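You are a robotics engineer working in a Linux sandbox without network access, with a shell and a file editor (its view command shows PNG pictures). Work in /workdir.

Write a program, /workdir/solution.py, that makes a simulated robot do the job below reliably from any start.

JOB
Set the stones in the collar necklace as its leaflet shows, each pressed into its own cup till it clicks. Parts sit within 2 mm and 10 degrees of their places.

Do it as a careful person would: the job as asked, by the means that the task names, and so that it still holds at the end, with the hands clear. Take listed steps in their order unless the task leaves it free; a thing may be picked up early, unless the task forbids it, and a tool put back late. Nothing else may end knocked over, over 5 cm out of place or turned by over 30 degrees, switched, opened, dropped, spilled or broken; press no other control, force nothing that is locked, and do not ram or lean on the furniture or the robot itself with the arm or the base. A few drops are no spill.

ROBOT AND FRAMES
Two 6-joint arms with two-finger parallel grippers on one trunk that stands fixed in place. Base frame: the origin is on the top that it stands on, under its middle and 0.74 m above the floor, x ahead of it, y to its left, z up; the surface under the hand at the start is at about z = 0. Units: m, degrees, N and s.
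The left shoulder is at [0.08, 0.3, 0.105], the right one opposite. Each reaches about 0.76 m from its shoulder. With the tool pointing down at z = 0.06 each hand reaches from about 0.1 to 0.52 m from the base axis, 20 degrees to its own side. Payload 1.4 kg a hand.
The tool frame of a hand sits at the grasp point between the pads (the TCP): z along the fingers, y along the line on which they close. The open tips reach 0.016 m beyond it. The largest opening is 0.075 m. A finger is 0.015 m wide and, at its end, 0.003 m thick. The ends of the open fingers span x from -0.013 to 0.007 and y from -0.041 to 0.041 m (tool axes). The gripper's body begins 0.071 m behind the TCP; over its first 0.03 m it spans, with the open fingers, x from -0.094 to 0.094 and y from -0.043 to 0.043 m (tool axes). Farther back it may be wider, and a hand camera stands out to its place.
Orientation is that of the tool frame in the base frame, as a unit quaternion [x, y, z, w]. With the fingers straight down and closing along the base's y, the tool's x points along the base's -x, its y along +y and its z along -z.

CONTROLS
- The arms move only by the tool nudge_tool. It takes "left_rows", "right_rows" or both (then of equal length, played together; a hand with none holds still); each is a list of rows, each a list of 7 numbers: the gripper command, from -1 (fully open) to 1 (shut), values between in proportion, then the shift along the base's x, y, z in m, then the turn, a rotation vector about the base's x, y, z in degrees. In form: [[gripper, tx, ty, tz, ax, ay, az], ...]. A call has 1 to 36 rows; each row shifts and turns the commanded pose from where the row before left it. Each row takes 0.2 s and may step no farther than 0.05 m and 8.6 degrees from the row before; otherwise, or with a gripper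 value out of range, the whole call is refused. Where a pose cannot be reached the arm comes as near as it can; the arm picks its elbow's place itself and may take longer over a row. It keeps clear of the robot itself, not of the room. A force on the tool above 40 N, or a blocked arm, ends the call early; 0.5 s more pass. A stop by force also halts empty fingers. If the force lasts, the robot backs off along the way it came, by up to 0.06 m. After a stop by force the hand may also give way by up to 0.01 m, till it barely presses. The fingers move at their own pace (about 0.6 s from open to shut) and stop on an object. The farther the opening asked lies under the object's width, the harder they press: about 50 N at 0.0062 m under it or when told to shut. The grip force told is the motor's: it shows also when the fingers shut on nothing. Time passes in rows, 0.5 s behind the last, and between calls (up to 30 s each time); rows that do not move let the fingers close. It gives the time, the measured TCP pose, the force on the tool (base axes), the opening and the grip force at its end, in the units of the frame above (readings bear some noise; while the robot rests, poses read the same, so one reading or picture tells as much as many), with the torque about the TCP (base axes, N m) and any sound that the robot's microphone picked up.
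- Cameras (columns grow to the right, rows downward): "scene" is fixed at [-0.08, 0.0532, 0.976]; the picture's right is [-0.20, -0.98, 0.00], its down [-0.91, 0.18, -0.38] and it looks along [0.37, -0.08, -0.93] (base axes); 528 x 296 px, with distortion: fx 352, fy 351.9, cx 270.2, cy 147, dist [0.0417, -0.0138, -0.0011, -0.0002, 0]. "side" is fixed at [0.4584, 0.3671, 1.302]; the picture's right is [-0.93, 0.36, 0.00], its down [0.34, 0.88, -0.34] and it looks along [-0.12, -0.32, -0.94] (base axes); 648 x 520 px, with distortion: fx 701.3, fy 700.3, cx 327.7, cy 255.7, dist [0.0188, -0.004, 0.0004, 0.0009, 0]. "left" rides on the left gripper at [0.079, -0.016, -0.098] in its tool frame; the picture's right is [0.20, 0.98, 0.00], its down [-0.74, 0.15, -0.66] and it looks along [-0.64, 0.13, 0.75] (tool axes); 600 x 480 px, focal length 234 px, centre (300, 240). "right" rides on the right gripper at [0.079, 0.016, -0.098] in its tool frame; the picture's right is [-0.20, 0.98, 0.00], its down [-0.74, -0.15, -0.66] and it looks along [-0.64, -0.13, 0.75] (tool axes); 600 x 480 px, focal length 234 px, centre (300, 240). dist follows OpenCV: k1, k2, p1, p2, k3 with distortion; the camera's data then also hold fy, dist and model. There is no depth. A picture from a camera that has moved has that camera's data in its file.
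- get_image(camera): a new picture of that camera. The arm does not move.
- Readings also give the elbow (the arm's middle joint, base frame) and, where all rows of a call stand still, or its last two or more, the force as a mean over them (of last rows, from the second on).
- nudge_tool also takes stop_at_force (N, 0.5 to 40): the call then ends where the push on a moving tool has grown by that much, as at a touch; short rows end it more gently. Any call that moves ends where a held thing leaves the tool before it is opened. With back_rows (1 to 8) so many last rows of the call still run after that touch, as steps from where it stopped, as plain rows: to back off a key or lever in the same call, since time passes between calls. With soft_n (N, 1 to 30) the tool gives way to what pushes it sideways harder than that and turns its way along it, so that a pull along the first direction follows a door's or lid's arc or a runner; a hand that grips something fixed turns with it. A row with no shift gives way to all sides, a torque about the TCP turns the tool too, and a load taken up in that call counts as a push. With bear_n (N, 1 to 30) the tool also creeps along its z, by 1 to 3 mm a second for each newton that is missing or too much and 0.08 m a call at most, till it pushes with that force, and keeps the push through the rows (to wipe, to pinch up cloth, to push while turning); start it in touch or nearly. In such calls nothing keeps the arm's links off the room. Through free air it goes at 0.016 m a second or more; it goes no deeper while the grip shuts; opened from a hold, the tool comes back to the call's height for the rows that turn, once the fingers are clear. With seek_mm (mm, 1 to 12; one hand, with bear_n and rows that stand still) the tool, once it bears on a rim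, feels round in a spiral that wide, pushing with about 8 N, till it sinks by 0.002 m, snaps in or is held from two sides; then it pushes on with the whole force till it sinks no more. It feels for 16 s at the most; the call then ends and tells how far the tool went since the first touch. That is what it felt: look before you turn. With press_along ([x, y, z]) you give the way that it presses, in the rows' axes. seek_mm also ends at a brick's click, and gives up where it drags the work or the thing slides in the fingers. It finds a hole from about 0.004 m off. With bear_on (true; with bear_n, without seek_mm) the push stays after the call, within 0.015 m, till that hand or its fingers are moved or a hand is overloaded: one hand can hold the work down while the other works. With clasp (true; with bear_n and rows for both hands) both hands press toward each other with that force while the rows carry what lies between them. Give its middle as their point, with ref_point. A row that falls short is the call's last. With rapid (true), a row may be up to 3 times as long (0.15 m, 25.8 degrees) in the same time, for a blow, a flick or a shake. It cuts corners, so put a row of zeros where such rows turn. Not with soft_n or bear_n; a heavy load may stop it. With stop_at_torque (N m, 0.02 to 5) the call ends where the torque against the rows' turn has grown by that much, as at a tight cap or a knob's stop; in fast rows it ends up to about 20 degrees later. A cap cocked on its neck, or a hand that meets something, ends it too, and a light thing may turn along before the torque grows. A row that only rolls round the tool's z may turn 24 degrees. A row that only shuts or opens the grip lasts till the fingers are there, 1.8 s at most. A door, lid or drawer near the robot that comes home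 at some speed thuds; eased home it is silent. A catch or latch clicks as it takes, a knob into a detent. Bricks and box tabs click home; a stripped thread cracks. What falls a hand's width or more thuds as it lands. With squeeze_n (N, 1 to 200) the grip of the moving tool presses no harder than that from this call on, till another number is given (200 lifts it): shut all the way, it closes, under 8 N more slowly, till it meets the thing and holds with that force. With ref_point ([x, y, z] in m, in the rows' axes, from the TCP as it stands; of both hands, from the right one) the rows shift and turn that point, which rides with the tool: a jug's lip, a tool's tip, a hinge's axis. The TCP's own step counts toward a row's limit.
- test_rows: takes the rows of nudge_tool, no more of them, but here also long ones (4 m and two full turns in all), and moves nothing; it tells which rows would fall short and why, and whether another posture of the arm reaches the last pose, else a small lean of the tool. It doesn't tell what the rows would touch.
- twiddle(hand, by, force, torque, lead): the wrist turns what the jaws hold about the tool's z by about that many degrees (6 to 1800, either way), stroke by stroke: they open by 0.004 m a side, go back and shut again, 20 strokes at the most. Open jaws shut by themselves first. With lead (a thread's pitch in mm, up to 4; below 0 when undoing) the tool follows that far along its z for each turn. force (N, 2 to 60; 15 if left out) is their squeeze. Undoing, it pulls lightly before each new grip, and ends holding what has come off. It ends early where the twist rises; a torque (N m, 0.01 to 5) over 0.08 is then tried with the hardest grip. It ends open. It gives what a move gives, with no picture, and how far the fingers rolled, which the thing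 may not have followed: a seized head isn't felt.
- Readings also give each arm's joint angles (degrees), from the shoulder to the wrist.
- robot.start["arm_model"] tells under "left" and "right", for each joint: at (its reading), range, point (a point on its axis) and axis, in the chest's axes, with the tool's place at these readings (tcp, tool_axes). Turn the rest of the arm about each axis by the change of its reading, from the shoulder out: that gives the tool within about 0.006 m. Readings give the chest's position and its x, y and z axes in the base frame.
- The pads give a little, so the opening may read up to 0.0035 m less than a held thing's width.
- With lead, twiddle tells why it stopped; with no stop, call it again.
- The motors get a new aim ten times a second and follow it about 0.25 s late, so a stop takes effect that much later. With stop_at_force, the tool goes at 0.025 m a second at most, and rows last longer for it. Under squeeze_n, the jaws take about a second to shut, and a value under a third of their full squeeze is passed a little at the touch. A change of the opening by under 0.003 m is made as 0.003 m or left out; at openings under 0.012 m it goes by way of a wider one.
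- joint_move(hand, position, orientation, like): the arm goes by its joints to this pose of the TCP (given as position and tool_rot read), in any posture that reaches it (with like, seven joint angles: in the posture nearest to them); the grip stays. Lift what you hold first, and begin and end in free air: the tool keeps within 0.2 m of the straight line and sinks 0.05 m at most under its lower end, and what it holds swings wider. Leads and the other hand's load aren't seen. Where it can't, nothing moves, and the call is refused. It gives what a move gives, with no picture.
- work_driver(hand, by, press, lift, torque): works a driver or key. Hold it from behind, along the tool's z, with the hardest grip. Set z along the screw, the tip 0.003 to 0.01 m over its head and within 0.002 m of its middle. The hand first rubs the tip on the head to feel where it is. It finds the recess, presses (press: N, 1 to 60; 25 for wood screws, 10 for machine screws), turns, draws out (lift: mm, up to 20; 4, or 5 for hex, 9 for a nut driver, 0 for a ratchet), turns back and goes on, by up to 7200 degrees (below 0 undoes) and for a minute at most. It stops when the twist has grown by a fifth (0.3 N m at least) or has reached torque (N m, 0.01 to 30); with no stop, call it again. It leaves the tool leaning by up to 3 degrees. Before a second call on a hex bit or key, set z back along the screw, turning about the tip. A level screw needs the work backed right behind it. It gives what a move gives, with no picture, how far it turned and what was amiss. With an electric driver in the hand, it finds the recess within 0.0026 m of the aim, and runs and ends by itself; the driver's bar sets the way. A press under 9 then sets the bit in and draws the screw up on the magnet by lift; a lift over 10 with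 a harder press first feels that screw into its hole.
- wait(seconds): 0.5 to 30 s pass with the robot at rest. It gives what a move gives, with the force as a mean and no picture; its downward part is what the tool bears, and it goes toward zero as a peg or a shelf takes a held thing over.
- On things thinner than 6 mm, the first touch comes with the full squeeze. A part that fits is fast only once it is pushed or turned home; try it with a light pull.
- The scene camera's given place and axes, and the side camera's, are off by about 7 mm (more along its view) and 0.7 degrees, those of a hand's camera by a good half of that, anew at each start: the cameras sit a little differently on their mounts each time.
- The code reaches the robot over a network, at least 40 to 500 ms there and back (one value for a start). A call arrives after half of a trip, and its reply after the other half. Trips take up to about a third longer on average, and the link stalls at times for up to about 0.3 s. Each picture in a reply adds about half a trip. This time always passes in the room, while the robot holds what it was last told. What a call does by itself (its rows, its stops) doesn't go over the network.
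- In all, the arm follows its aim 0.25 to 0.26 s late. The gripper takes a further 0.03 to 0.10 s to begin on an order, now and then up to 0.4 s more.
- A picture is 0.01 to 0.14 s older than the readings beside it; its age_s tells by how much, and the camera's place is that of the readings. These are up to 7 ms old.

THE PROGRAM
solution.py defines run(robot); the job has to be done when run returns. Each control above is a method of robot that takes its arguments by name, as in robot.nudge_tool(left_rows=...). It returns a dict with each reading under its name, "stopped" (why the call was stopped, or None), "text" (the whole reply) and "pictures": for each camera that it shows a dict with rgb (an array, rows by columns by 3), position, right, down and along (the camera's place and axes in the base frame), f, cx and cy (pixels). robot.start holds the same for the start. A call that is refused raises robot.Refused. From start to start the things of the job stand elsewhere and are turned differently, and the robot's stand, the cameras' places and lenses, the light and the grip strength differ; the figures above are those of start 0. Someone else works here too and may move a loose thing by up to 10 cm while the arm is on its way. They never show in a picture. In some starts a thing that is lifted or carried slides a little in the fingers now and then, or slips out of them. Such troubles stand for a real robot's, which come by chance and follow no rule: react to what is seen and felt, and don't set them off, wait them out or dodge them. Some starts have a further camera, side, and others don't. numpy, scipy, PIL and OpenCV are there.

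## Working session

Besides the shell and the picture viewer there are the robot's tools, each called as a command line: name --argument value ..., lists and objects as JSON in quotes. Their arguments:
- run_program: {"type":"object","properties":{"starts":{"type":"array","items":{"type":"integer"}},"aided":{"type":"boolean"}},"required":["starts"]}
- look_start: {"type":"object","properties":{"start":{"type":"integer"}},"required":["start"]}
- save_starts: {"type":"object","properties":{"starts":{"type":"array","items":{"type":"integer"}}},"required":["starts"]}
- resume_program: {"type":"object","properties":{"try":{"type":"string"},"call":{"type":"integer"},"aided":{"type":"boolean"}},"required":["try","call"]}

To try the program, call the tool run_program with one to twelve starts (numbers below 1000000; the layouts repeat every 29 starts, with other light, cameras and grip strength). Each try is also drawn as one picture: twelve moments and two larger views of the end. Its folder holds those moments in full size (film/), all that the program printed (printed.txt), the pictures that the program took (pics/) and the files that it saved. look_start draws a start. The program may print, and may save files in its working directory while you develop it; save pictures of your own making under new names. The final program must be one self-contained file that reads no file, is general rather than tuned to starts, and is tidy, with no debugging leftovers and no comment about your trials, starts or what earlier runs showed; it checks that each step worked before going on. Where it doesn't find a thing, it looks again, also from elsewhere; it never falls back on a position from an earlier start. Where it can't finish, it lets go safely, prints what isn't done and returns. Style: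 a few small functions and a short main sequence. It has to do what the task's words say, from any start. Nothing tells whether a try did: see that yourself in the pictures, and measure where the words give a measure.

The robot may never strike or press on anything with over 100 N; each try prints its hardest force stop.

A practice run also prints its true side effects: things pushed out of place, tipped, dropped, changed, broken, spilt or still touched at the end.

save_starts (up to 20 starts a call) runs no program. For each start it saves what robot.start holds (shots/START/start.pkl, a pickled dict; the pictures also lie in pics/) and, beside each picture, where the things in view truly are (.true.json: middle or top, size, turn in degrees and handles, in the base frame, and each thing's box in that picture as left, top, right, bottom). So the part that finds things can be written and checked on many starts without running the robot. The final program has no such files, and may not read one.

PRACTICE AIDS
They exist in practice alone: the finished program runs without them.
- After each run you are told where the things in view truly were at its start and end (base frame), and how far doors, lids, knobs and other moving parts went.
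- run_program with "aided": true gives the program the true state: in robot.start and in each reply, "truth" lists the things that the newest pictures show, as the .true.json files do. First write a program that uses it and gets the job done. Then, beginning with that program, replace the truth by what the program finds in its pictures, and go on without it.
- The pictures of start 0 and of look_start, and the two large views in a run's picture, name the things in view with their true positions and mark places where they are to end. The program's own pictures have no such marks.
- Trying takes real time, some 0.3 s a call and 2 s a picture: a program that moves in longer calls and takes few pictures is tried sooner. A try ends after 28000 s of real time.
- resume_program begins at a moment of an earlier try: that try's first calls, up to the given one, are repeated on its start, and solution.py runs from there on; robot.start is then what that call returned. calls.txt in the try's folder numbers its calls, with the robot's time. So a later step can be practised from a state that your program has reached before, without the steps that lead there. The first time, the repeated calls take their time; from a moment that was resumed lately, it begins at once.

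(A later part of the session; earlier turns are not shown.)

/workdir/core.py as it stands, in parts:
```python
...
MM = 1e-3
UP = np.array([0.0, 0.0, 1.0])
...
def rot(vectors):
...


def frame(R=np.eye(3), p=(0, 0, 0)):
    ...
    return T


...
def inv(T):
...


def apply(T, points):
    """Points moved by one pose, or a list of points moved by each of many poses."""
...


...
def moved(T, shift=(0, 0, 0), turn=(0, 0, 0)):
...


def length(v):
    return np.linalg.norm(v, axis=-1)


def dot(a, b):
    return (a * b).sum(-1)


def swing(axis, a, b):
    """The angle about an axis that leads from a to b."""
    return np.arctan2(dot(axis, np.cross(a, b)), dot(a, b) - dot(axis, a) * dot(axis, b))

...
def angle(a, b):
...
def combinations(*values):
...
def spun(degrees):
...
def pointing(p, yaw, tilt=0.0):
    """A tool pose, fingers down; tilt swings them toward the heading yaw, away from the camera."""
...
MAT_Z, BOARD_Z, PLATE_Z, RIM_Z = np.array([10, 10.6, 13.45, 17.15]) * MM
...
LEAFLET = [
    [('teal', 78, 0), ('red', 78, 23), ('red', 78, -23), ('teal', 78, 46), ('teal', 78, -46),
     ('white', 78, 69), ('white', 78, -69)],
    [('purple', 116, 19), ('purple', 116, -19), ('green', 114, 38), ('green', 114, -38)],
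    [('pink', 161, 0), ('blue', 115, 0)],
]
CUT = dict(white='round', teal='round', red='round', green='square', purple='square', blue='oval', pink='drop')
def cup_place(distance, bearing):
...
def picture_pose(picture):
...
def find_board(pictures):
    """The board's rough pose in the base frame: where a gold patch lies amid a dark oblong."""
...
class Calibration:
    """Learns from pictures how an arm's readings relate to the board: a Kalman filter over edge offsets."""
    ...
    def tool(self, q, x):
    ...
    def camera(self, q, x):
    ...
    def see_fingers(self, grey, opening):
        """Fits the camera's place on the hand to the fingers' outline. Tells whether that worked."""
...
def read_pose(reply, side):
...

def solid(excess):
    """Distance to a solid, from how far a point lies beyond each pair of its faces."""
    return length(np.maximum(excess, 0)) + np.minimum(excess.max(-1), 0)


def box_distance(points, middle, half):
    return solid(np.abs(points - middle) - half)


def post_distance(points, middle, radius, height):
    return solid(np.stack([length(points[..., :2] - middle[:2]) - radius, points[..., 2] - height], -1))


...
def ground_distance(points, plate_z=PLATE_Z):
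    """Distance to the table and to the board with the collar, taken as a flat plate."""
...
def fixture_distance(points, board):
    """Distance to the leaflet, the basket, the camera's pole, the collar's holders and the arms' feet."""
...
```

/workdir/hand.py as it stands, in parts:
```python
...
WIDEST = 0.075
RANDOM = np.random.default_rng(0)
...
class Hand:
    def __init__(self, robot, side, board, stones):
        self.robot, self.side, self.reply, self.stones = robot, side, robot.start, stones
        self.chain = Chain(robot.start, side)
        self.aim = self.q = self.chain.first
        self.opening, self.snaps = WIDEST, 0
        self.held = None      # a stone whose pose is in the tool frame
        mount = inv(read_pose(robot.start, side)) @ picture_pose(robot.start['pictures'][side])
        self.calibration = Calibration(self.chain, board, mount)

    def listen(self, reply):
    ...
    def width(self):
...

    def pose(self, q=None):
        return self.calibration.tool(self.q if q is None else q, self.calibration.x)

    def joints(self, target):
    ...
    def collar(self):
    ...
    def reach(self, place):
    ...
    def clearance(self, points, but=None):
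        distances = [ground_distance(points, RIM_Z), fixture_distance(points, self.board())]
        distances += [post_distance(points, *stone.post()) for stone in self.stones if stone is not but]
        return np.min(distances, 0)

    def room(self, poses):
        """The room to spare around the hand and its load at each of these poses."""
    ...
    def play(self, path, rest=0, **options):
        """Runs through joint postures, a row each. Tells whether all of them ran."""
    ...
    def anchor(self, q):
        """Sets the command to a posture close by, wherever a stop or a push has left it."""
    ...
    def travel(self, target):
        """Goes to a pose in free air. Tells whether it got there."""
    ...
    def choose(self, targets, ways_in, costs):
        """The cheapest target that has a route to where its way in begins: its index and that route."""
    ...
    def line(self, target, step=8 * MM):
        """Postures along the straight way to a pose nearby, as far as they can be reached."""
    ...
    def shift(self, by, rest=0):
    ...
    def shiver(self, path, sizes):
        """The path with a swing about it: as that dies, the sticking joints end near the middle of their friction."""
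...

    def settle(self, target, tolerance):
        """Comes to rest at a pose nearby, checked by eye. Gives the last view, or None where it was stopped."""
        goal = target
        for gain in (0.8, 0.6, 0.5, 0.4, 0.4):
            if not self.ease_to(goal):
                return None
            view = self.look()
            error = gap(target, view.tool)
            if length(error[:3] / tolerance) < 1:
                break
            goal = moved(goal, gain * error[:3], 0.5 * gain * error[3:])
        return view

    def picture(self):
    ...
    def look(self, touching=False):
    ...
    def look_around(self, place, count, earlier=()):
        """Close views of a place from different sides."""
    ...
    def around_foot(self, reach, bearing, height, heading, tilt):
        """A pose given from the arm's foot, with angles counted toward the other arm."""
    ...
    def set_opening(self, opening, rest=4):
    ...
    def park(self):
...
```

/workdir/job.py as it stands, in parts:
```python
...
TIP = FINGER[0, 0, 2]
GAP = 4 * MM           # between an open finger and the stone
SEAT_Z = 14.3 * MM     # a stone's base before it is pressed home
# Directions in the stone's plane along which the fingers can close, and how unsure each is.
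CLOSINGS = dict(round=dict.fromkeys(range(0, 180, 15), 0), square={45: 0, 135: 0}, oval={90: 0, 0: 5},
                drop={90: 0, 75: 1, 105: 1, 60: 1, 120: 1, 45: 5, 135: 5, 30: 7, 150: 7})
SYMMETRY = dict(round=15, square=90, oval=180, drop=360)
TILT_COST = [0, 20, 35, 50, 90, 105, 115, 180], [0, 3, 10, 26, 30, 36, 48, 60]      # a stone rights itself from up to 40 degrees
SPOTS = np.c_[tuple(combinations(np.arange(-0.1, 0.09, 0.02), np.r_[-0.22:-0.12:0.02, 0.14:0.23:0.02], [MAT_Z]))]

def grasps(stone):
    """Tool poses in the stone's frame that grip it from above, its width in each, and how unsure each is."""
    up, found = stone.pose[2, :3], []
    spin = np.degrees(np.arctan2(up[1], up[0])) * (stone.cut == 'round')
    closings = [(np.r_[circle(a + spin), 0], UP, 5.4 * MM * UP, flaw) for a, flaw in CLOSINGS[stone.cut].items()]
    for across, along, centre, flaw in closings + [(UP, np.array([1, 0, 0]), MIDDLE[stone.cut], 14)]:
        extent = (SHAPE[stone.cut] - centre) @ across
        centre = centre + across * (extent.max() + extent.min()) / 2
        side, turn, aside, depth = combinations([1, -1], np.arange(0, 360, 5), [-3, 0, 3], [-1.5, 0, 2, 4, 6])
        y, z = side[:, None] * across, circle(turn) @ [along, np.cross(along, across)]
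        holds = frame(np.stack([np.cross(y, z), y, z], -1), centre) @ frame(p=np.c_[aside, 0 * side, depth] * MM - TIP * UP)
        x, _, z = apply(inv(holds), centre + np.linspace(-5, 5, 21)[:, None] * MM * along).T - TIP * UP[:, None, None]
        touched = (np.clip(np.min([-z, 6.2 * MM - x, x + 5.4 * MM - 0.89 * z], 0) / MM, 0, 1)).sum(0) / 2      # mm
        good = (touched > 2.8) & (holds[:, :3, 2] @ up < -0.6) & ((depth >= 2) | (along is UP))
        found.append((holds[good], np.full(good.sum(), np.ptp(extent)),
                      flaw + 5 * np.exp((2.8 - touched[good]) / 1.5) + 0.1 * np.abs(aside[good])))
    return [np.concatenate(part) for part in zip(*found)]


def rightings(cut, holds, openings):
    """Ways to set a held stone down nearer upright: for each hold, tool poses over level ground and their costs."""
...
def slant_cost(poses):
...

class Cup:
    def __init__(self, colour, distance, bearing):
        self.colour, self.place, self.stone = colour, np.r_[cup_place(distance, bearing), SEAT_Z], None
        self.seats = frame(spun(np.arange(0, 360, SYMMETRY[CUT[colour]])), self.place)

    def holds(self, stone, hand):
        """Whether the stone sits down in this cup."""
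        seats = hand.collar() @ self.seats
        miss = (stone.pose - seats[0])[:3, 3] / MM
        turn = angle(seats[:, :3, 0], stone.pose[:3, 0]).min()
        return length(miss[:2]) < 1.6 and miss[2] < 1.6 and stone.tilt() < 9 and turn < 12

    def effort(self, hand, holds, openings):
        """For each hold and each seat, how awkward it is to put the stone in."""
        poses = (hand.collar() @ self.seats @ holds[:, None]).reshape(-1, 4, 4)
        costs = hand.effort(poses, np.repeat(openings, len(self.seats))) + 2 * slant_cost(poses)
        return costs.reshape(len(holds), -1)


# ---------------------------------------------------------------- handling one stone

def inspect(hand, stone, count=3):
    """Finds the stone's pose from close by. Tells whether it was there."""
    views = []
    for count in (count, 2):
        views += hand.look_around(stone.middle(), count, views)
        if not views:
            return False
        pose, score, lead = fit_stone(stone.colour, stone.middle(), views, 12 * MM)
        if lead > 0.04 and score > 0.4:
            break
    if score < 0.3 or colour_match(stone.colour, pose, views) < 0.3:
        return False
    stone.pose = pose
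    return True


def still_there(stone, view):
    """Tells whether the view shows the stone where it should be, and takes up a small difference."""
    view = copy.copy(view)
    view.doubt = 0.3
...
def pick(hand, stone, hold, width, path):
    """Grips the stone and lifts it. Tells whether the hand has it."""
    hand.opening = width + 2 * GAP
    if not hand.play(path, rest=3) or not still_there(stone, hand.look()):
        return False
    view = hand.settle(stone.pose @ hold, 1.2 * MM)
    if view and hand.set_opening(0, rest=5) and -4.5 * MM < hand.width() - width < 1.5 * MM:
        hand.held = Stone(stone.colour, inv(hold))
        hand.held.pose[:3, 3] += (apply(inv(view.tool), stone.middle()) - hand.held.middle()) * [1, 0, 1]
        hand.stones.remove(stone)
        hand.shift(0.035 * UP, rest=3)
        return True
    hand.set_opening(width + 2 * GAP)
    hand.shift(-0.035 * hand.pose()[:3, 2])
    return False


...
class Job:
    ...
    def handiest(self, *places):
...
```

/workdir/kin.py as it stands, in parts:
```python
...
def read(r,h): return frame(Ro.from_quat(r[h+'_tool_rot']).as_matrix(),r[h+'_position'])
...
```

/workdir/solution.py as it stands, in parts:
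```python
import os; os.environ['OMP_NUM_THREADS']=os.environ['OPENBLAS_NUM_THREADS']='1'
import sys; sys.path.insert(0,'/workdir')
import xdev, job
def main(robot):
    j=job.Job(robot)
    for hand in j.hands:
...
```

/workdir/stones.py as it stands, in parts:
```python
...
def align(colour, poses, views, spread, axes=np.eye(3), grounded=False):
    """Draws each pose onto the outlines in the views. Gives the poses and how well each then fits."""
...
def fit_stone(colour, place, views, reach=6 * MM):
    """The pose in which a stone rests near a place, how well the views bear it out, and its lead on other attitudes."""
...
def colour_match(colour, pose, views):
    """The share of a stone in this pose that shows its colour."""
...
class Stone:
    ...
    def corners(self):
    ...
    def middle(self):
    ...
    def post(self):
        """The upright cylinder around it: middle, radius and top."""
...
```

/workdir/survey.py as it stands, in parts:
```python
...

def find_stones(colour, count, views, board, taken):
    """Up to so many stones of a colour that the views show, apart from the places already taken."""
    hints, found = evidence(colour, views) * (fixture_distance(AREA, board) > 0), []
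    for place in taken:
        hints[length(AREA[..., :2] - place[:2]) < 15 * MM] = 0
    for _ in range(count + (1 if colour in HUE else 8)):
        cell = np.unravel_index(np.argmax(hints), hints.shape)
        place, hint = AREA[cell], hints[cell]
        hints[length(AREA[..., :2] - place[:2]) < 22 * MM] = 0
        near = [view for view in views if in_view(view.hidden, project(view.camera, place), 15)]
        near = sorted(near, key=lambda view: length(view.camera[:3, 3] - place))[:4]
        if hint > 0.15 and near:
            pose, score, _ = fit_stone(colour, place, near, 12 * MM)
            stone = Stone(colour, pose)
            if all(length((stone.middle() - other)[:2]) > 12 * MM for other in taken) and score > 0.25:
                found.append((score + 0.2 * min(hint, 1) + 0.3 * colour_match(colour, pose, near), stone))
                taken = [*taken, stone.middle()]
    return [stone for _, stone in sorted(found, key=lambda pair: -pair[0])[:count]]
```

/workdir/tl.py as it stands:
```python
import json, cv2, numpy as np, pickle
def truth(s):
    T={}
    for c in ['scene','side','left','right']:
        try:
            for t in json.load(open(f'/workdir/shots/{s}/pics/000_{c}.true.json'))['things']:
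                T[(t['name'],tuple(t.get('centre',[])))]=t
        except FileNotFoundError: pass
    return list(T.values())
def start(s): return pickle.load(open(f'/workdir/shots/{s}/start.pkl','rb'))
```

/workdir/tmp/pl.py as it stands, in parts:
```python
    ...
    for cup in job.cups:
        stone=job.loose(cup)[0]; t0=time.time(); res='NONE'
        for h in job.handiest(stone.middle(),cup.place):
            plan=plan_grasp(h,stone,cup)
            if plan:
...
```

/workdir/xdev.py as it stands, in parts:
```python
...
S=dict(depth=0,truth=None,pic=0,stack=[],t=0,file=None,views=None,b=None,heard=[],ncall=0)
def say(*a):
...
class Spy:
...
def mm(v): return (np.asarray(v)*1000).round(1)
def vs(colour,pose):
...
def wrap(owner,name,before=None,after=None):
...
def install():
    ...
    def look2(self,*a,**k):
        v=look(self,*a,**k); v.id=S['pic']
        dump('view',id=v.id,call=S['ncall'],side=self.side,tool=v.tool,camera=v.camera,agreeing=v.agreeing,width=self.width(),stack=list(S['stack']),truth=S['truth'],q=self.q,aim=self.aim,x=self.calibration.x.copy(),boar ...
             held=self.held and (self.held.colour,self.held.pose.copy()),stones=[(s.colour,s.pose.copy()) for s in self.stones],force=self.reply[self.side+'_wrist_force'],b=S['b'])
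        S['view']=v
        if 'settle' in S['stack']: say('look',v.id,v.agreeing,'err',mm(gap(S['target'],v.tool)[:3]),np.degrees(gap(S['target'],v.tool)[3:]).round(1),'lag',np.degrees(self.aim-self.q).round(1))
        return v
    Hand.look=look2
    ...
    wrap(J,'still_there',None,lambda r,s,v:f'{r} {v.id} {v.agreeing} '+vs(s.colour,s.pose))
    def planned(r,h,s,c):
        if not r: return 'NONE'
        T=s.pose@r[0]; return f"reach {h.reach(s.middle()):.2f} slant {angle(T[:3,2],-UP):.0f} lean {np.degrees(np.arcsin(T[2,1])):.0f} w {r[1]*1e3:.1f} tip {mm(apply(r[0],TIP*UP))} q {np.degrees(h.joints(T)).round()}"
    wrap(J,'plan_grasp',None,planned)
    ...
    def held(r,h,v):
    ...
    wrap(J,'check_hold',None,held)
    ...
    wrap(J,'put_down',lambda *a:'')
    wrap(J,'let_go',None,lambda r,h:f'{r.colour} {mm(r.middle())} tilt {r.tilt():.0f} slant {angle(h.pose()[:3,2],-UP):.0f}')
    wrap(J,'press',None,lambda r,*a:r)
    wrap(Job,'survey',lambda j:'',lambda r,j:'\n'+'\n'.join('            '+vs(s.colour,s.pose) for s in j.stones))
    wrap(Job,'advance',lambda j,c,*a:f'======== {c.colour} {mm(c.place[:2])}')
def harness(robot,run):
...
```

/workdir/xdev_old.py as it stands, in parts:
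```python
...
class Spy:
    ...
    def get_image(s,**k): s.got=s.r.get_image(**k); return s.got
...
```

```bash
cd /workdir && python - <<'EOF'
import re
s=open('job.py').read()
head=s[:s.index('class Cup:')]
head=head.replace('''CLOSINGS = dict(round=dict.fromkeys(range(0, 180, 15), 0), square={45: 0, 135: 0}, oval={90: 0, 0: 5},
                drop={90: 0, 75: 1, 105: 1, 60: 1, 120: 1, 45: 5, 135: 5, 30: 7, 150: 7})''',
'''CLOSINGS = dict(round=dict.fromkeys(range(0, 180, 15), 0),
                square={**dict.fromkeys(range(0, 180, 15), 16), 30: 10, 60: 10, 120: 10, 150: 10, 45: 0, 135: 0},
                oval={**dict.fromkeys(range(0, 180, 15), 14), 75: 8, 105: 8, 0: 5, 90: 0},
                drop={**dict.fromkeys(range(60, 121, 15), 1), 90: 0, 45: 6, 135: 6, 30: 11, 150: 11})
NARROWEST = dict(round=16 * MM, square=17 * MM, oval=21.5 * MM, drop=18.6 * MM)''')
head=head.replace('''    """Tool poses in the stone's frame that grip it from above, its width in each, and how unsure each is."""''',
'''    """Tool poses in the stone's frame that grip it from above, its width in each, and how unsure each is."""''')
body='''class Cup:
    def __init__(self, colour, distance, bearing):
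        self.colour, self.place, self.stone = colour, np.r_[cup_place(distance, bearing), SEAT_Z], None
        self.seats = frame(spun(np.arange(0, 360, SYMMETRY[CUT[colour]])), self.place)

    def effort(self, hand, holds, openings, above=0.0):
        """For each hold and each seat, how awkward it is to put the stone in."""
        poses = moved((hand.collar() @ self.seats @ holds[:, None]).reshape(-1, 4, 4), above * UP)
        costs = hand.effort(poses, np.repeat(openings, len(self.seats))) + 2 * slant_cost(poses)
        return costs.reshape(len(holds), -1)


# ---------------------------------------------------------------- handling one stone

def inspect(hand, stone):
    """Finds the stone's pose from close by. Tells whether it was there."""
    views = []
    for count in (3, 2):
        views += hand.look_around(stone.middle(), count, views)
        if not views:
            return False
        pose, score, lead = fit_stone(stone.colour, stone.middle(), views, 12 * MM)
        if lead > 0.05 and score > 0.35:
            break
    if score < 0.28 or colour_match(stone.colour, pose, views) < 0.3:
        return False
    stone.pose = pose
    return True


def still_there(stone, view):
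    """Tells whether the view shows the stone where it should be, and takes up a small difference."""
    view = copy.copy(view)
    view.doubt = 0.3
    poses, scores = align(stone.colour, stone.pose[None], [view], ([1.5 * MM, 1.5 * MM, 0.3 * MM], 0.01))
    if scores[0] < 0.15 or colour_match(stone.colour, poses[0], [view]) < 0.25:
        return False
    stone.pose = poses[0]
    return True


def rate_grasps(hand, stone, cup):
    """The holds open to this hand, the stone's width in each, and their costs with what has to follow."""
    holds, widths, flaws = grasps(stone)
    targets, openings = stone.pose @ holds, widths + 2 * GAP
    costs = flaws + hand.effort(targets, openings, stone) + 0.3 * slant_cost(targets) + 8 * np.abs(targets[:, 2, 1])
    best = np.argsort(costs)[:min(np.isfinite(costs).sum(), 3000)]
    onward = 20 + np.minimum(rightings(stone.cut, holds[best], openings[best])[1].min(1), 200)
    if cup and stone.tilt() < 10:
        some = np.flatnonzero(flaws[best] < 8)[:2400 // len(cup.seats)]
        hand.stones.remove(stone)
        onward[some] = np.minimum(onward[some], cup.effort(hand, holds[best[some]], openings[best[some]]).min(1))
        hand.stones.append(stone)
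    return holds[best], widths[best], costs[best] + onward


def plan_grasp(hand, stone, cup):
    """The best hold that the hand can get to, the stone's width there and the route; or None."""
    holds, widths, costs = rate_grasps(hand, stone, cup)
    targets, hand.opening = stone.pose @ holds, NARROWEST[stone.cut] + 2 * GAP
    k, path = hand.choose(targets, 0.03 * targets[:, :3, 2], costs + RANDOM.uniform(0, 2 * stone.failures, len(costs)))
    return None if path is None else (holds[k], widths[k], path)


def pick(hand, stone, hold, width, path):
    """Grips the stone and lifts it. Tells whether the hand has it."""
    hand.opening = width + 2 * GAP
    if not hand.play(path, rest=3) or not still_there(stone, hand.look()):
        return False
    view = hand.settle(stone.pose @ hold, 1.5 * MM)
    if view and hand.set_opening(0, rest=5) and THINNEST < hand.width() < width + 2 * MM:
        hand.held = Stone(stone.colour, inv(hold), stone.failures)
        hand.held.pose[:3, 3] += (apply(inv(view.tool), stone.middle()) - hand.held.middle()) * [1, 0, 1]
        hand.stones.remove(stone)
        hand.shift(0.035 * UP, rest=3)
        return True
    hand.set_opening(width + 2 * GAP)
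    hand.shift(-0.035 * hand.pose()[:3, 2])
    return False


def check_hold(hand, view):
    """Finds how the stone lies between the fingers, where it may have slid. Tells whether it is still there."""
    held, view = hand.held, copy.copy(view)
    view.doubt = 0.2
    aside, down, turn = combinations([0, -2.5, 2.5], [0, 2.5, 5], [0, -20, 20])
    slides = frame(rot(np.radians(turn)[:, None] * [0, 1, 0]), held.middle() + np.c_[aside, 0 * down, down] * MM)
    poses = view.tool @ slides @ frame(p=-held.middle()) @ held.pose
    spread = np.array([1, 0.3, 0.6]) * MM, [0.015, 0.04, 0.015 if held.cut in ('round', 'square') else 0.04]
    poses, scores = align(held.colour, poses, [view], spread, view.tool[:3, :3])
    best = np.argmax(scores - 0.04 * (aside != 0) - 0.03 * (down != 0) - 0.08 * (turn != 0))
    held.pose = inv(view.tool) @ poses[best]
    return hand.width() > THINNEST and colour_match(held.colour, poses[best], [view]) > 0.2


def let_go(hand):
    """Opens the fingers a little and draws them back. Gives the stone as it was let go."""
    stone, hand.held = hand.held, None
    stone.pose = hand.pose() @ stone.pose
    hand.set_opening(max(hand.width(), THINNEST) + 2 * GAP + MM)
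    hand.shift(-0.02 * hand.pose()[:3, 2] + 0.015 * UP, rest=2)
    hand.stones.append(stone)
    return stone


def put_down(hand, hands):
    """Sets the held stone on a spot of the mat that is free and handy for the hands, as upright as it can."""
    opening = hand.width() + 2 * GAP + MM
    poses, costs = (part[0] for part in rightings(hand.held.cut, inv(hand.held.pose)[None], np.array([opening])))
    free = np.min([length((SPOTS - stone.middle())[:, :2]) for stone in hand.stones] + [np.ones(len(SPOTS))], 0)
    worth = (8 * np.exp((0.03 - free) / 0.015) + 10 * length(SPOTS - hand.pose()[:3, 3]) + 1e3 * (free < 0.028)
             + sum(((one.reach(SPOTS) - 0.3) / 0.06) ** 2 for one in hands))
    ways = np.unique(np.minimum(costs, 500).round(2), return_index=True)[1][:16:2]
    spot, way, yaw = combinations(np.argsort(worth)[:12], ways, np.arange(0, 360, 20))
    targets = frame(spun(yaw), SPOTS[spot] + MM * UP) @ poses[way]
    costs = hand.effort(targets, opening) + worth[spot] + np.minimum(costs[way], 500)
    k, path = hand.choose(targets, np.broadcast_to(-0.03 * UP, (len(targets), 3)), costs)
    if path is not None and hand.play(path):
        hand.settle(targets[k], np.array([4, 4, 1.2]) * MM, tries=2)
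    let_go(hand)


def insert(hand, cup):
    """Lowers the held stone into its cup. Tells whether it went in."""
    hold, opening = inv(hand.held.pose), hand.width() + 2 * GAP
    costs = cup.effort(hand, hold[None], [opening], 1.5 * MM)[0]
    k, path = hand.choose(hand.collar() @ cup.seats @ hold, np.tile(-0.025 * UP, (len(costs), 1)),
                          np.where(costs < 30, costs, np.inf))
    if path is None or not hand.play(path, rest=3) or not check_hold(hand, hand.look()):
        return False
    for _ in range(3):
        hold = inv(hand.held.pose)
        if not np.isfinite(cup.effort(hand, hold[None], [opening], 2 * MM)[0, k]):
            return False
        view = hand.settle(moved(hand.collar() @ cup.seats[k] @ hold, 5.5 * MM * UP), np.array([0.7, 0.7, 2]) * MM)
        above = hand.aim
        if not view or hand.width() < THINNEST:
            return False
        path = np.linspace(above, hand.joints(moved(hand.pose(above), -16 * MM * UP)), 15)[[*range(15), 14, 14, 14, 14]]
        hand.play(hand.shiver(path, np.r_[[1.2] * 15, 0.9, 0.6, 0.3, 0]), rest=1)
        view = hand.look(touching=True)
        height = (view.tool @ hand.held.pose)[2, 3]
        if height < (SEAT_Z + RIM_Z) / 2 + 0.3 * MM:
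            hand.shift(8 * MM * UP)
            return hand.width() > THINNEST
        sight = view.camera[:3, 3] - cup.place      # it stands on the rim, which tells how far off along this line it is
        hand.held.pose[:3, 3] += 0.7 * (RIM_Z - height) / sight[2] * sight @ view.tool[:3, :3]
        if not hand.play(hand.line(moved(hand.pose(above), 12 * MM * UP)), rest=3) or not check_hold(hand, hand.look()):
            return False
    return False


def press(hand, stone):
    """Presses on the stone with shut fingertips, harder and harder, till it clicks."""
    top = np.r_[stone.middle()[:2], stone.corners()[:, 2].max()]
    yaw, tilt = combinations(np.arange(0, 360, 15), [0, -10, 10, 20, 30])
    targets = pointing(top, yaw, tilt) @ frame(p=-np.c_[(0.4 + 4.5 * np.sign(tilt)) * MM, 0 * tilt, TIP + 0 * tilt])
    costs = hand.effort(targets, 0.0, stone) + 3 * slant_cost(targets)
    costs += 0.02 * np.degrees(np.nan_to_num(np.abs(hand.joints(targets) - hand.aim).max(1)))
    hand.opening, snaps = 0, hand.snaps
    k, path = hand.choose(targets, np.tile(-0.02 * UP, (len(costs), 1)), costs)
    if path is None or not hand.play(path, rest=3) or not hand.settle(moved(targets[k], 4 * MM * UP), 1.5 * MM):
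        return
    above = hand.joints(moved(hand.pose(hand.aim), 8 * MM * UP))
    for force in (8, 15, 22, 30, 30):
        if not hand.play([], rest=12, bear_n=force, press_along=[0, 0, -1]) or hand.snaps > snaps:
            break
    hand.anchor(above)
    hand.shift(0.025 * UP)


def seat(hand, cup):
    """Puts the held stone in the cup and presses it home. Tells whether it has left the hand that way."""
    snaps = hand.snaps
    if not insert(hand, cup):
        return False
    stone, seats = let_go(hand), hand.collar() @ cup.seats
    stone.pose = seats[np.argmin(angle(seats[:, :3, 0], stone.pose[:3, 0]))]
    if hand.snaps == snaps:
        press(hand, stone)
    cup.stone = stone if hand.snaps > snaps else None
    return True


# ---------------------------------------------------------------- the job

SURVEY = np.array([(0.3, 48, 0.1, 90, -25), (0.41, 40, 0.09, 90, -15), (0.4, 15, 0.09, 90, -15), (0.28, 22, 0.1, 90, -25),
                   (0.27, -5, 0.11, 90, -25), (0.3, 10, 0.11, -90, -25), (0.3, 40, 0.1, -90, -25), (0.25, 68, 0.1, -90, -25)])
OVER_COLLAR = np.array([(-0.05, 0.04, 0.1, -60, 10), (0, 0.03, 0.08, 10, 15), (-0.02, 0, 0.08, -110, 25), (-0.03, 0, 0.1, -70, 15)])


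class Job:
    def __init__(self, robot):
        self.robot, self.stones, self.empty, self.surveys = robot, [], [], 0
        board = find_board(list(robot.start['pictures'].values()))
        self.hands = [Hand(robot, side, board, self.stones) for side in ('left', 'right')]
        self.cups = [Cup(*cup) for step in LEAFLET for cup in step]

    def use(self, hand):
        """Clears the other arm out of this one's way."""
        return all(other.park() for other in self.hands if other is not hand)

    def calibrate(self, hand):
        """Teaches the hand where it truly is, from its fingers and the collar. Gives its views of the collar."""
        side = 1 if hand.side == 'left' else -1
        for again in range(4):
            if again and hand.park():
                fixed = [camera for camera in ('scene', 'side') if camera in self.robot.start['pictures']]
                hand.forget(find_board([self.robot.get_image(camera=camera)['pictures'][camera] for camera in fixed]))
            hand.learn_fingers(RANDOM.uniform(-25, 25) * bool(again))
            poses = OVER_COLLAR * [1, side, 1, side, 1] + again * RANDOM.uniform(-1, 1, OVER_COLLAR.shape) * [0.01, 0.01, 0, 9, 2]
            views = [hand.look() for pose in poses if hand.travel(pointing(pose[:3], *pose[3:]))]
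            if sum(view.agreeing > 100 for view in views) >= 2:
                return views
        raise Stuck('the collar is not to be found')

    def survey(self):
        """Looks over the table with both hands, each time from other places, and lists the loose stones anew."""
        views = []
        for hand in self.hands:
            self.use(hand)
            views += self.calibrate(hand)
            for pose in SURVEY + bool(self.surveys) * RANDOM.uniform(-1, 1, SURVEY.shape) * [0.02, 8, 0, 20, 4]:
                views += [hand.look()] if hand.travel(hand.around_foot(*pose)) else []
        self.surveys += 1
        self.stones[:] = [cup.stone for cup in self.cups if cup.stone]
        for colour in sorted(CUT, key='white'.__eq__):
            count = sum(cup.colour == colour and not cup.stone for cup in self.cups)
            taken = [stone.middle() for stone in self.stones] + self.empty[-4:] * (colour == 'white')
            self.stones += find_stones(colour, count, views, hand.board(), taken) if count else []

    def next_stone(self, cup):
        """A loose stone that lies in the cup's way, else the nearest one for it, else None."""
        loose = [stone for stone in self.stones if all(stone is not other.stone for other in self.cups)]
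        wanted = [stone for stone in loose if stone.colour == cup.colour or length((stone.middle() - cup.place)[:2]) < 0.04]
        return min(wanted, key=lambda stone: length(stone.middle() - cup.place), default=None)

    def hands_for(self, stone, cup):
        """The hands that reach the stone, the better first; after failures they take turns."""
        hands = [hand for hand in self.hands if hand.reach(stone.middle()) < 0.66]
        hands.sort(key=lambda hand: rate_grasps(hand, stone, cup)[2].min(initial=500) + 10 * hand.reach(stone.middle()))
        return hands[::-1] if stone.failures % 4 == 3 else hands

    def advance(self, stone, cup):
        """Takes the stone to the cup, or else to where it lies better. Tells whether it is still in sight."""
        goal = cup if stone.colour == cup.colour else None
        for hand in self.hands_for(stone, goal):
            if not self.use(hand):
                continue
            hand.anchor(hand.aim)
            if not inspect(hand, stone):
                self.empty.append(stone.middle())
                return False
            plan = plan_grasp(hand, stone, goal)
            if plan and pick(hand, stone, *plan):
                return self.carry(hand, cup, goal and stone.tilt() < 10 and abs(plan[1] - 1.5 * MM - hand.width()) < 1.5 * MM)
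            if plan:
                break
        stone.failures += 1
        return stone.failures % 2 or stone.failures < 4

    def carry(self, hand, cup, direct):
        """Takes the held stone to the cup, or sets it down to be gripped anew. Tells whether it stayed in the hand."""
        stone = hand.held
        if not (direct and seat(hand, cup)) and hand.width() > THINNEST and check_hold(hand, hand.look()):
            put_down(hand, [hand, min(self.hands, key=lambda other: other.reach(cup.place))])
        stone.failures += bool(direct)
        if hand.held and hand.width() > THINNEST:
            put_down(hand, [hand])
        lost, hand.held = hand.held, None
        return not lost

    def fill(self, cup):
        for _ in range(14):
            if not cup.stone:
                stone = self.next_stone(cup)
                if not stone or not self.advance(stone, cup):
                    self.survey()


def run(robot):
    job = Job(robot)
    job.survey()
    for cup in job.cups:
        job.fill(cup)
    for hand in job.hands:
        hand.park()
    for cup in job.cups:
        if not cup.stone:
            print(f'Not done: the {cup.colour} stone at {(cup.place[:2] / MM).round()} mm is not set.')
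'''
head=head.replace("SEAT_Z = 14.3 * MM ","THINNEST = 10 * MM     # fingers shut farther than this hold nothing\nSEAT_Z = 14.3 * MM ")
open('job.py','w').write(head+body)
EOF
grep -n "failures" stones.py; sed -n 1,20p job.py
```

```text
from hand import *
import copy

# ---------------------------------------------------------------- ways to hold a stone

TIP = FINGER[0, 0, 2]
GAP = 4 * MM           # between an open finger and the stone
THINNEST = 10 * MM     # fingers shut farther than this hold nothing
SEAT_Z = 14.3 * MM     # a stone's base before it is pressed home
# Directions in the stone's plane along which the fingers can close, and how unsure each is.
CLOSINGS = dict(round=dict.fromkeys(range(0, 180, 15), 0),
                square={**dict.fromkeys(range(0, 180, 15), 16), 30: 10, 60: 10, 120: 10, 150: 10, 45: 0, 135: 0},
                oval={**dict.fromkeys(range(0, 180, 15), 14), 75: 8, 105: 8, 0: 5, 90: 0},
                drop={**dict.fromkeys(range(60, 121, 15), 1), 90: 0, 45: 6, 135: 6, 30: 11, 150: 11})
NARROWEST = dict(round=16 * MM, square=17 * MM, oval=21.5 * MM, drop=18.6 * MM)
SYMMETRY = dict(round=15, square=90, oval=180, drop=360)
TILT_COST = [0, 20, 35, 50, 90, 105, 115, 180], [0, 3, 10, 26, 30, 36, 48, 60]      # a stone rights itself from up to 40 degrees
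SPOTS = np.c_[tuple(combinations(np.arange(-0.1, 0.09, 0.02), np.r_[-0.22:-0.12:0.02, 0.14:0.23:0.02], [MAT_Z]))]
```

```bash
cd /workdir && python - <<'EOF'
s=open('job.py').read()
def rep(a,b,n=1):
    global s
    assert s.count(a)>=1,a
    s=s.replace(a,b)
rep('''def plan_grasp(hand, stone, cup):
    """The best hold that the hand can get to, the stone's width there and the route; or None."""''',
'''def plan_grasp(hand, stone, cup, daring):
    """A good hold that the hand can get to, the stone's width there and the route; or None. Daring widens the choice."""''')
rep("RANDOM.uniform(0, 2 * stone.failures, len(costs))","daring * np.sin(holds[:, :3, 1] @ RANDOM.normal(0, 2, 3))")
rep("Stone(stone.colour, inv(hold), stone.failures)","Stone(stone.colour, inv(hold))")
rep('''    """Sets the held stone on a spot of the mat that is free and handy for the hands, as upright as it can."""
''','''    """Sets the held stone on a free spot that is handy for the hands, as upright as it can. Tells whether it had it still."""
    check_hold(hand, hand.look())
''')
rep('''        hand.settle(targets[k], np.array([4, 4, 1.2]) * MM, tries=2)
    let_go(hand)
''','''        hand.settle(targets[k], np.array([4, 4, 1.2]) * MM, tries=2)
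    elif hand.holding():
        hand.shift(-min(hand.clearance(apply(hand.pose(), hand.held.corners())).min(), hand.room(hand.pose()) + MM) * UP, rest=3)
    return hand.holding() and bool(let_go(hand))
''')
rep("    return hand.width() > THINNEST and colour_match(held.colour","    return hand.holding() and colour_match(held.colour")
rep("if not view or hand.width() < THINNEST:","if not view or not hand.holding():")
rep("            return hand.width() > THINNEST\n","            return hand.holding()\n")
rep("THINNEST < hand.width() < width + 2 * MM","hand.holding() and hand.width() < width + 2 * MM")
rep("max(hand.width(), THINNEST) + 2 * GAP + MM","hand.width() + 2 * GAP + MM")
rep("THINNEST = 10 * MM     # fingers shut farther than this hold nothing\n","")
a=s.index("    def hands_for(self"); b=s.index("def run(robot)")
s=s[:a]+'''    def hands_for(self, stone, cup):
        """The hands that reach the stone, the better first."""
        hands = [hand for hand in self.hands if hand.reach(stone.middle()) < 0.66]
        return sorted(hands, key=lambda hand: rate_grasps(hand, stone, cup)[2].min(initial=500) + 10 * hand.reach(stone.middle()))

    def advance(self, stone, cup, daring):
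        """Sets the stone in the cup, or else lays it down to be gripped anew. Tells whether it is known where it is."""
        goal = cup if stone.colour == cup.colour else None
        for hand in self.hands_for(stone, goal)[::-1 if daring % 3 == 2 else 1]:
            if not self.use(hand):
                continue
            hand.anchor(hand.aim)
            if not inspect(hand, stone):
                break
            plan = plan_grasp(hand, stone, goal, daring)
            if plan and pick(hand, stone, *plan):
                as_planned = goal and stone.tilt() < 10 and abs(plan[1] - 1.5 * MM - hand.width()) < 1.5 * MM
                next_hand = min(self.hands, key=lambda other: other.reach(cup.place))
                kept = as_planned and seat(hand, cup) or hand.holding() and put_down(hand, [hand, next_hand])
                hand.held = None
                return kept
            if plan:
                break
        self.doubted.append(stone.middle())
        return False

    def fill(self, cup):
        """Works at a cup till its stone has clicked in. Tells whether it has."""
        for attempt in range(14):
            stone = self.next_stone(cup)
            known = stone and self.advance(stone, cup, max(attempt - 3, 0))
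            if cup.stone:
                break
            if not known or attempt % 5 == 4:
                self.survey()
        return bool(cup.stone)


'''+s[b:]
rep("self.stones, self.empty, self.surveys","self.stones, self.doubted, self.surveys")
rep('''            taken = [stone.middle() for stone in self.stones] + self.empty[-4:] * (colour == 'white')
            self.stones += find_stones(colour, count, views, hand.board(), taken) if count else []''',
'''            taken = [stone.middle() for stone in self.stones]
            self.stones += find_stones(colour, count, views, hand.board(), taken, self.doubted) if count else []''')
rep('''class Job:''','''class Stuck(Exception):
    pass


class Job:''')
open('job.py','w').write(s)

s=open('survey.py').read()
rep('''def find_stones(colour, count, views, board, taken):
    """Up to so many stones of a colour that the views show, apart from the places already taken."""''',
'''def find_stones(colour, count, views, board, taken, doubted):
    """Up to so many stones of a colour that the views show, apart from the places taken; doubted places rank lower."""''')
rep('''                found.append((score + 0.2 * min(hint, 1) + 0.3 * colour_match(colour, pose, near), stone))
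''','''                doubts = sum(length((stone.middle() - other)[:2]) < 15 * MM for other in doubted)
                found.append((score + 0.2 * min(hint, 1) + 0.3 * colour_match(colour, pose, near) - 0.15 * doubts, stone))
''')
open('survey.py','w').write(s)

s=open('hand.py').read()
rep('''        mount = inv(read_pose(robot.start, side)) @ picture_pose(robot.start['pictures'][side])
        self.calibration = Calibration(self.chain, board, mount)
''','''        self.forget(board)

    def forget(self, board):
        """Begins to learn anew where the hand is, from the board's rough pose."""
        start = self.robot.start
        mount = inv(read_pose(start, self.side)) @ picture_pose(start['pictures'][self.side])
        self.calibration, self.knows_fingers = Calibration(self.chain, board, mount), False

    def learn_fingers(self):
        """Finds the camera's place on the hand, from the fingers against the table."""
        for heading in (22, 50, -10, 80):
            if not self.knows_fingers and self.travel(self.around_foot(0.2, 68, 0.09, heading, -5)):
                seen = []
                for opening in (0.03, WIDEST):
                    self.set_opening(opening)
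                    seen.append(self.calibration.see_fingers(self.picture().mean(2, dtype=np.float32), self.width()))
                self.knows_fingers = all(seen)
''')
rep('''    def pose(self, q=None):''','''    def holding(self):
        """Whether fingers told to shut have stopped on something."""
        return self.width() > 10 * MM

    def pose(self, q=None):''')
rep('''    def settle(self, target, tolerance):''','''    def settle(self, target, tolerance, tries=5):''')
rep("for gain in (0.8, 0.6, 0.5, 0.4, 0.4):","for gain in (0.8, 0.6, 0.5, 0.4, 0.4)[:tries]:")
open('hand.py','w').write(s)

s=open('job.py').read()
rep("            hand.learn_fingers(RANDOM.uniform(-25, 25) * bool(again))\n","            hand.learn_fingers()\n            hand.opening = WIDEST\n")
rep('''            if sum(view.agreeing > 100 for view in views) >= 2:''','''            if hand.knows_fingers and sum(view.agreeing > 100 for view in views) >= 2:''')
rep('''    job = Job(robot)
    job.survey()
''','''    job = Job(robot)
    job.survey()
''')
open('job.py','w').write(s)

s=open('xdev.py').read()
rep("def planned(r,h,s,c):","def planned(r,h,s,c,*a):")
rep("""    wrap(J,'let_go',None""","""    so=Hand.set_opening
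    def so2(self,o,*a,**k):
        r=so(self,o,*a,**k)
        if o==0: say('shut',self.width())
        return r
    Hand.set_opening=so2
    sf=Calibration.see_fingers
    def sf2(*a):
        r=sf(*a)
        if not r: say('FINGERS NOT SEEN')
        return r
    Calibration.see_fingers=sf2
    wrap(Job,'calibrate',None,lambda r,j,h:f'{h.side} {[v.agreeing for v in r]}')
    wrap(J,'let_go',None""")
rep("wrap(J,'press',None,lambda r,*a:r)","wrap(J,'press',None,None)\n    wrap(J,'seat',None,lambda r,h,c:f'{r} '+('SET' if c.stone else 'NOT SET'))")
rep("wrap(Job,'advance',lambda j,c,*a:f'======== {c.colour} {mm(c.place[:2])}')","wrap(Job,'advance',lambda j,s,c,d:f'======== {c.colour} {mm(c.place[:2])} {d} from {s.colour} {mm(s.middle())}',lambda r,*a:r)")
rep("""        S['view']=v
""","""        S['view']=v
        if k.get('touching'): say('touch',v.id,v.agreeing,'base',mm((v.tool@self.held.pose)[:3,3]),'F',self.reply[self.side+'_wrist_force'],vs(self.held.colour,v.tool@self.held.pose))
""")
open('xdev.py','w').write(s)
open('solution.py','w').write('''import os; os.environ['OMP_NUM_THREADS']=os.environ['OPENBLAS_NUM_THREADS']='1'
import sys; sys.path.insert(0,'/workdir')
import xdev, job
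def run(robot): xdev.harness(robot,job.run)
''')
s=open('tmp/pl.py').read()
rep("stone=job.loose(cup)[0]","stone=job.next_stone(cup)")
rep("job.handiest(stone.middle(),cup.place)","job.hands_for(stone,cup)")
rep("plan_grasp(h,stone,cup)","plan_grasp(h,stone,cup,0)")
open('tmp/pl.py','w').write(s)
EOF
time python tmp/pl.py 7,18,28,16,22,2
```

```text
Traceback (most recent call last):
  File "/workdir/tmp/pl.py", line 28, in <module>
    for h in job.hands_for(stone,cup):
             ~~~~~~~~~~~~~^^^^^^^^^^^
  File "/workdir/job.py", line 306, in hands_for
    return sorted(hands, key=lambda hand: rate_grasps(hand, stone, cup)[2].min(initial=500) + 10 * hand.reach(stone.middle()))
  File "/workdir/job.py", line 306, in <lambda>
    return sorted(hands, key=lambda hand: rate_grasps(hand, stone, cup)[2].min(initial=500) + 10 * hand.reach(stone.middle()))
                                          ~~~~~~~~~~~^^^^^^^^^^^^^^^^^^
  File "/workdir/job.py", line 109, in rate_grasps
    onward[some] = np.minimum(onward[some], cup.effort(hand, holds[best[some]], openings[best[some]]).min(1))
                                            ~~~~~~~~~~^^^^^^^^^^^^^^^^^^^^^^^^^^^^^^^^^^^^^^^^^^^^^^^
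  File "/workdir/job.py", line 67, in effort
    return costs.reshape(len(holds), -1)
           ~~~~~~~~~~~~~^^^^^^^^^^^^^^^^
ValueError: cannot reshape array of size 0 into shape (0,newaxis)

real	0m19.069s
user	0m18.428s
sys	0m0.800s
```

```bash
cd /workdir && sed -i 's/return costs.reshape(len(holds), -1)/return costs.reshape(-1, len(self.seats))/' job.py && export OMP_NUM_THREADS=1 OPENBLAS_NUM_THREADS=1 && (python tmp/pl.py 7,18,28 > tmp/o1.txt 2>&1 & python tmp/pl.py 16,22,2 > tmp/o2.txt 2>&1; wait); cat tmp/o1.txt tmp/o2.txt
```

```text
7 bl0 l r0.09 sl25 ln0 w26 tip4.1 e29 cupinf 3.2s
18 re90 l r0.25 sl30 ln0 w16 tip4.4 e2 ->20 0.8s | te90 r r0.44 sl25 ln0 w16 tip1.0 e4 ->25 0.8s | pu0 NONE 3.4s
28 wh90 r r0.07 sl38 ln-15 w16 tip2.9 e29 ->15 1.3s | bl145 l r0.18 sl15 ln-0 w29 tip6.7 e0 ->90 3.2s
16 bl33 l r0.10 sl27 ln0 w29 tip8.0 e23 ->20 2.3s
22 re90 l r0.46 sl21 ln-15 w16 tip2.0 e5 ->35 0.9s | te180 r r0.48 sl35 ln-0 w16 tip7.0 e1 ->105 1.4s
2 re90 l r0.25 sl25 ln-0 w16 tip4.6 e3 ->25 1.0s | pi90 r r0.27 sl30 ln-0 w26 tip4.4 e2 ->20 1.0s
```

```bash
cd /workdir && free -m && nproc && python - <<'EOF'
s=open('hand.py').read()
def rep(a,b):
    global s
    assert s.count(a)>=1,a
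    s=s.replace(a,b)
rep('''        distances = [ground_distance(points, RIM_Z), fixture_distance(points, self.board())]
        distances += [post_distance(points, *stone.post()) for stone in self.stones if stone is not but]
        return np.min(distances, 0)
''','''        """How far each point is from all that is known, but for one stone."""
        if len(points) > 500 and points.ndim > 2:
            return np.concatenate([self.clearance(part, but) for part in np.array_split(points, 2)])
        distances = np.minimum(ground_distance(points, RIM_Z), fixture_distance(points, self.board()))
        low = points[..., 2] < 0.07
        for stone in self.stones:
            if stone is not but:
                distances[low] = np.minimum(distances[low], post_distance(points[low], *stone.post()))
        return distances
''')
open('hand.py','w').write(s)
s=open('core.py').read()
rep('''def length(v):
    return np.linalg.norm(v, axis=-1)


def dot(a, b):
    return (a * b).sum(-1)
''','''def dot(a, b):
    return np.einsum('...i,...i', a, b)


def length(v):
    return np.sqrt(dot(v, v))
''')
rep('''def solid(excess):
    """Distance to a solid, from how far a point lies beyond each pair of its faces."""
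    return length(np.maximum(excess, 0)) + np.minimum(excess.max(-1), 0)


def box_distance(points, middle, half):
    return solid(np.abs(points - middle) - half)


def post_distance(points, middle, radius, height):
    return solid(np.stack([length(points[..., :2] - middle[:2]) - radius, points[..., 2] - height], -1))
''','''def solid(*excess):
    """Distance to a solid, from how far a point lies beyond each pair of its faces."""
    return np.sqrt(sum(np.maximum(part, 0) ** 2 for part in excess)) + np.minimum(np.max(excess, 0), 0)


def box_distance(points, middle, half):
    return solid(*np.moveaxis(np.abs(points - middle) - half, -1, 0))


def post_distance(points, middle, radius, height):
    return solid(length(points[..., :2] - middle[:2]) - radius, points[..., 2] - height)
''')
open('core.py','w').write(s)
EOF
export OMP_NUM_THREADS=1 OPENBLAS_NUM_THREADS=1; /usr/bin/time -v python tmp/pl.py 2 all 2>&1 | egrep "^2|Maximum res|Elapsed|Error|line"
```

```text
               total        used        free      shared  buff/cache   available
Mem:            3984         343        3547          13         315        3641
Swap:              0           0           0
2
bash: line 260: /usr/bin/time: No such file or directory
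```

```bash
cd /workdir && export OMP_NUM_THREADS=1 OPENBLAS_NUM_THREADS=1; cat >> tmp/pl.py <<'EOF'
import resource; print('maxrss MB',resource.getrusage(resource.RUSAGE_SELF).ru_maxrss//1024)
EOF
time python tmp/pl.py 2 all; grep -n "length(\[" *.py | head; grep -n "dot(" core.py stones.py hand.py job.py survey.py | grep "\[[0-9]" | head
```

```text
2 te0 l r0.46 sl0 ln0 w16 tip5.4 e2 cup3 1.3s | re0 r r0.44 sl0 ln0 w16 tip5.4 e2 cup3 1.2s | re90 l r0.25 sl25 ln-0 w16 tip4.6 e3 ->25 0.5s | te0 l r0.43 sl0 ln0 w16 tip5.4 e1 cup3 1.4s | te0 r r0.48 sl10 ln0 w16 tip5.9 e3 cup4 0.8s | wh0 r r0.36 sl5 ln0 w16 tip5.4 e1 cup3 1.5s | wh0 r r0.24 sl0 ln0 w16 tip5.4 e1 cup1 1.7s | pu0 l r0.37 sl0 ln0 w17 tip5.4 e1 cup3 1.3s | pu0 l r0.20 sl0 ln0 w17 tip5.4 e1 cup4 1.6s | gr0 l r0.38 sl0 ln0 w17 tip5.4 e1 cup3 1.2s | gr0 r r0.22 sl0 ln0 w17 tip5.4 e1 cup3 1.7s | pi90 r r0.27 sl30 ln-0 w26 tip4.4 e2 ->20 0.4s | bl0 l r0.17 sl0 ln0 w22 tip5.4 e1 cup4 1.7s
maxrss MB 249
core.py:269:        self.wrist = self.points[5] + self.axes[5] * dot(self.points[4] - self.points[5], self.axes[5])
real	0m17.174s
user	0m16.608s
sys	0m0.499s
```

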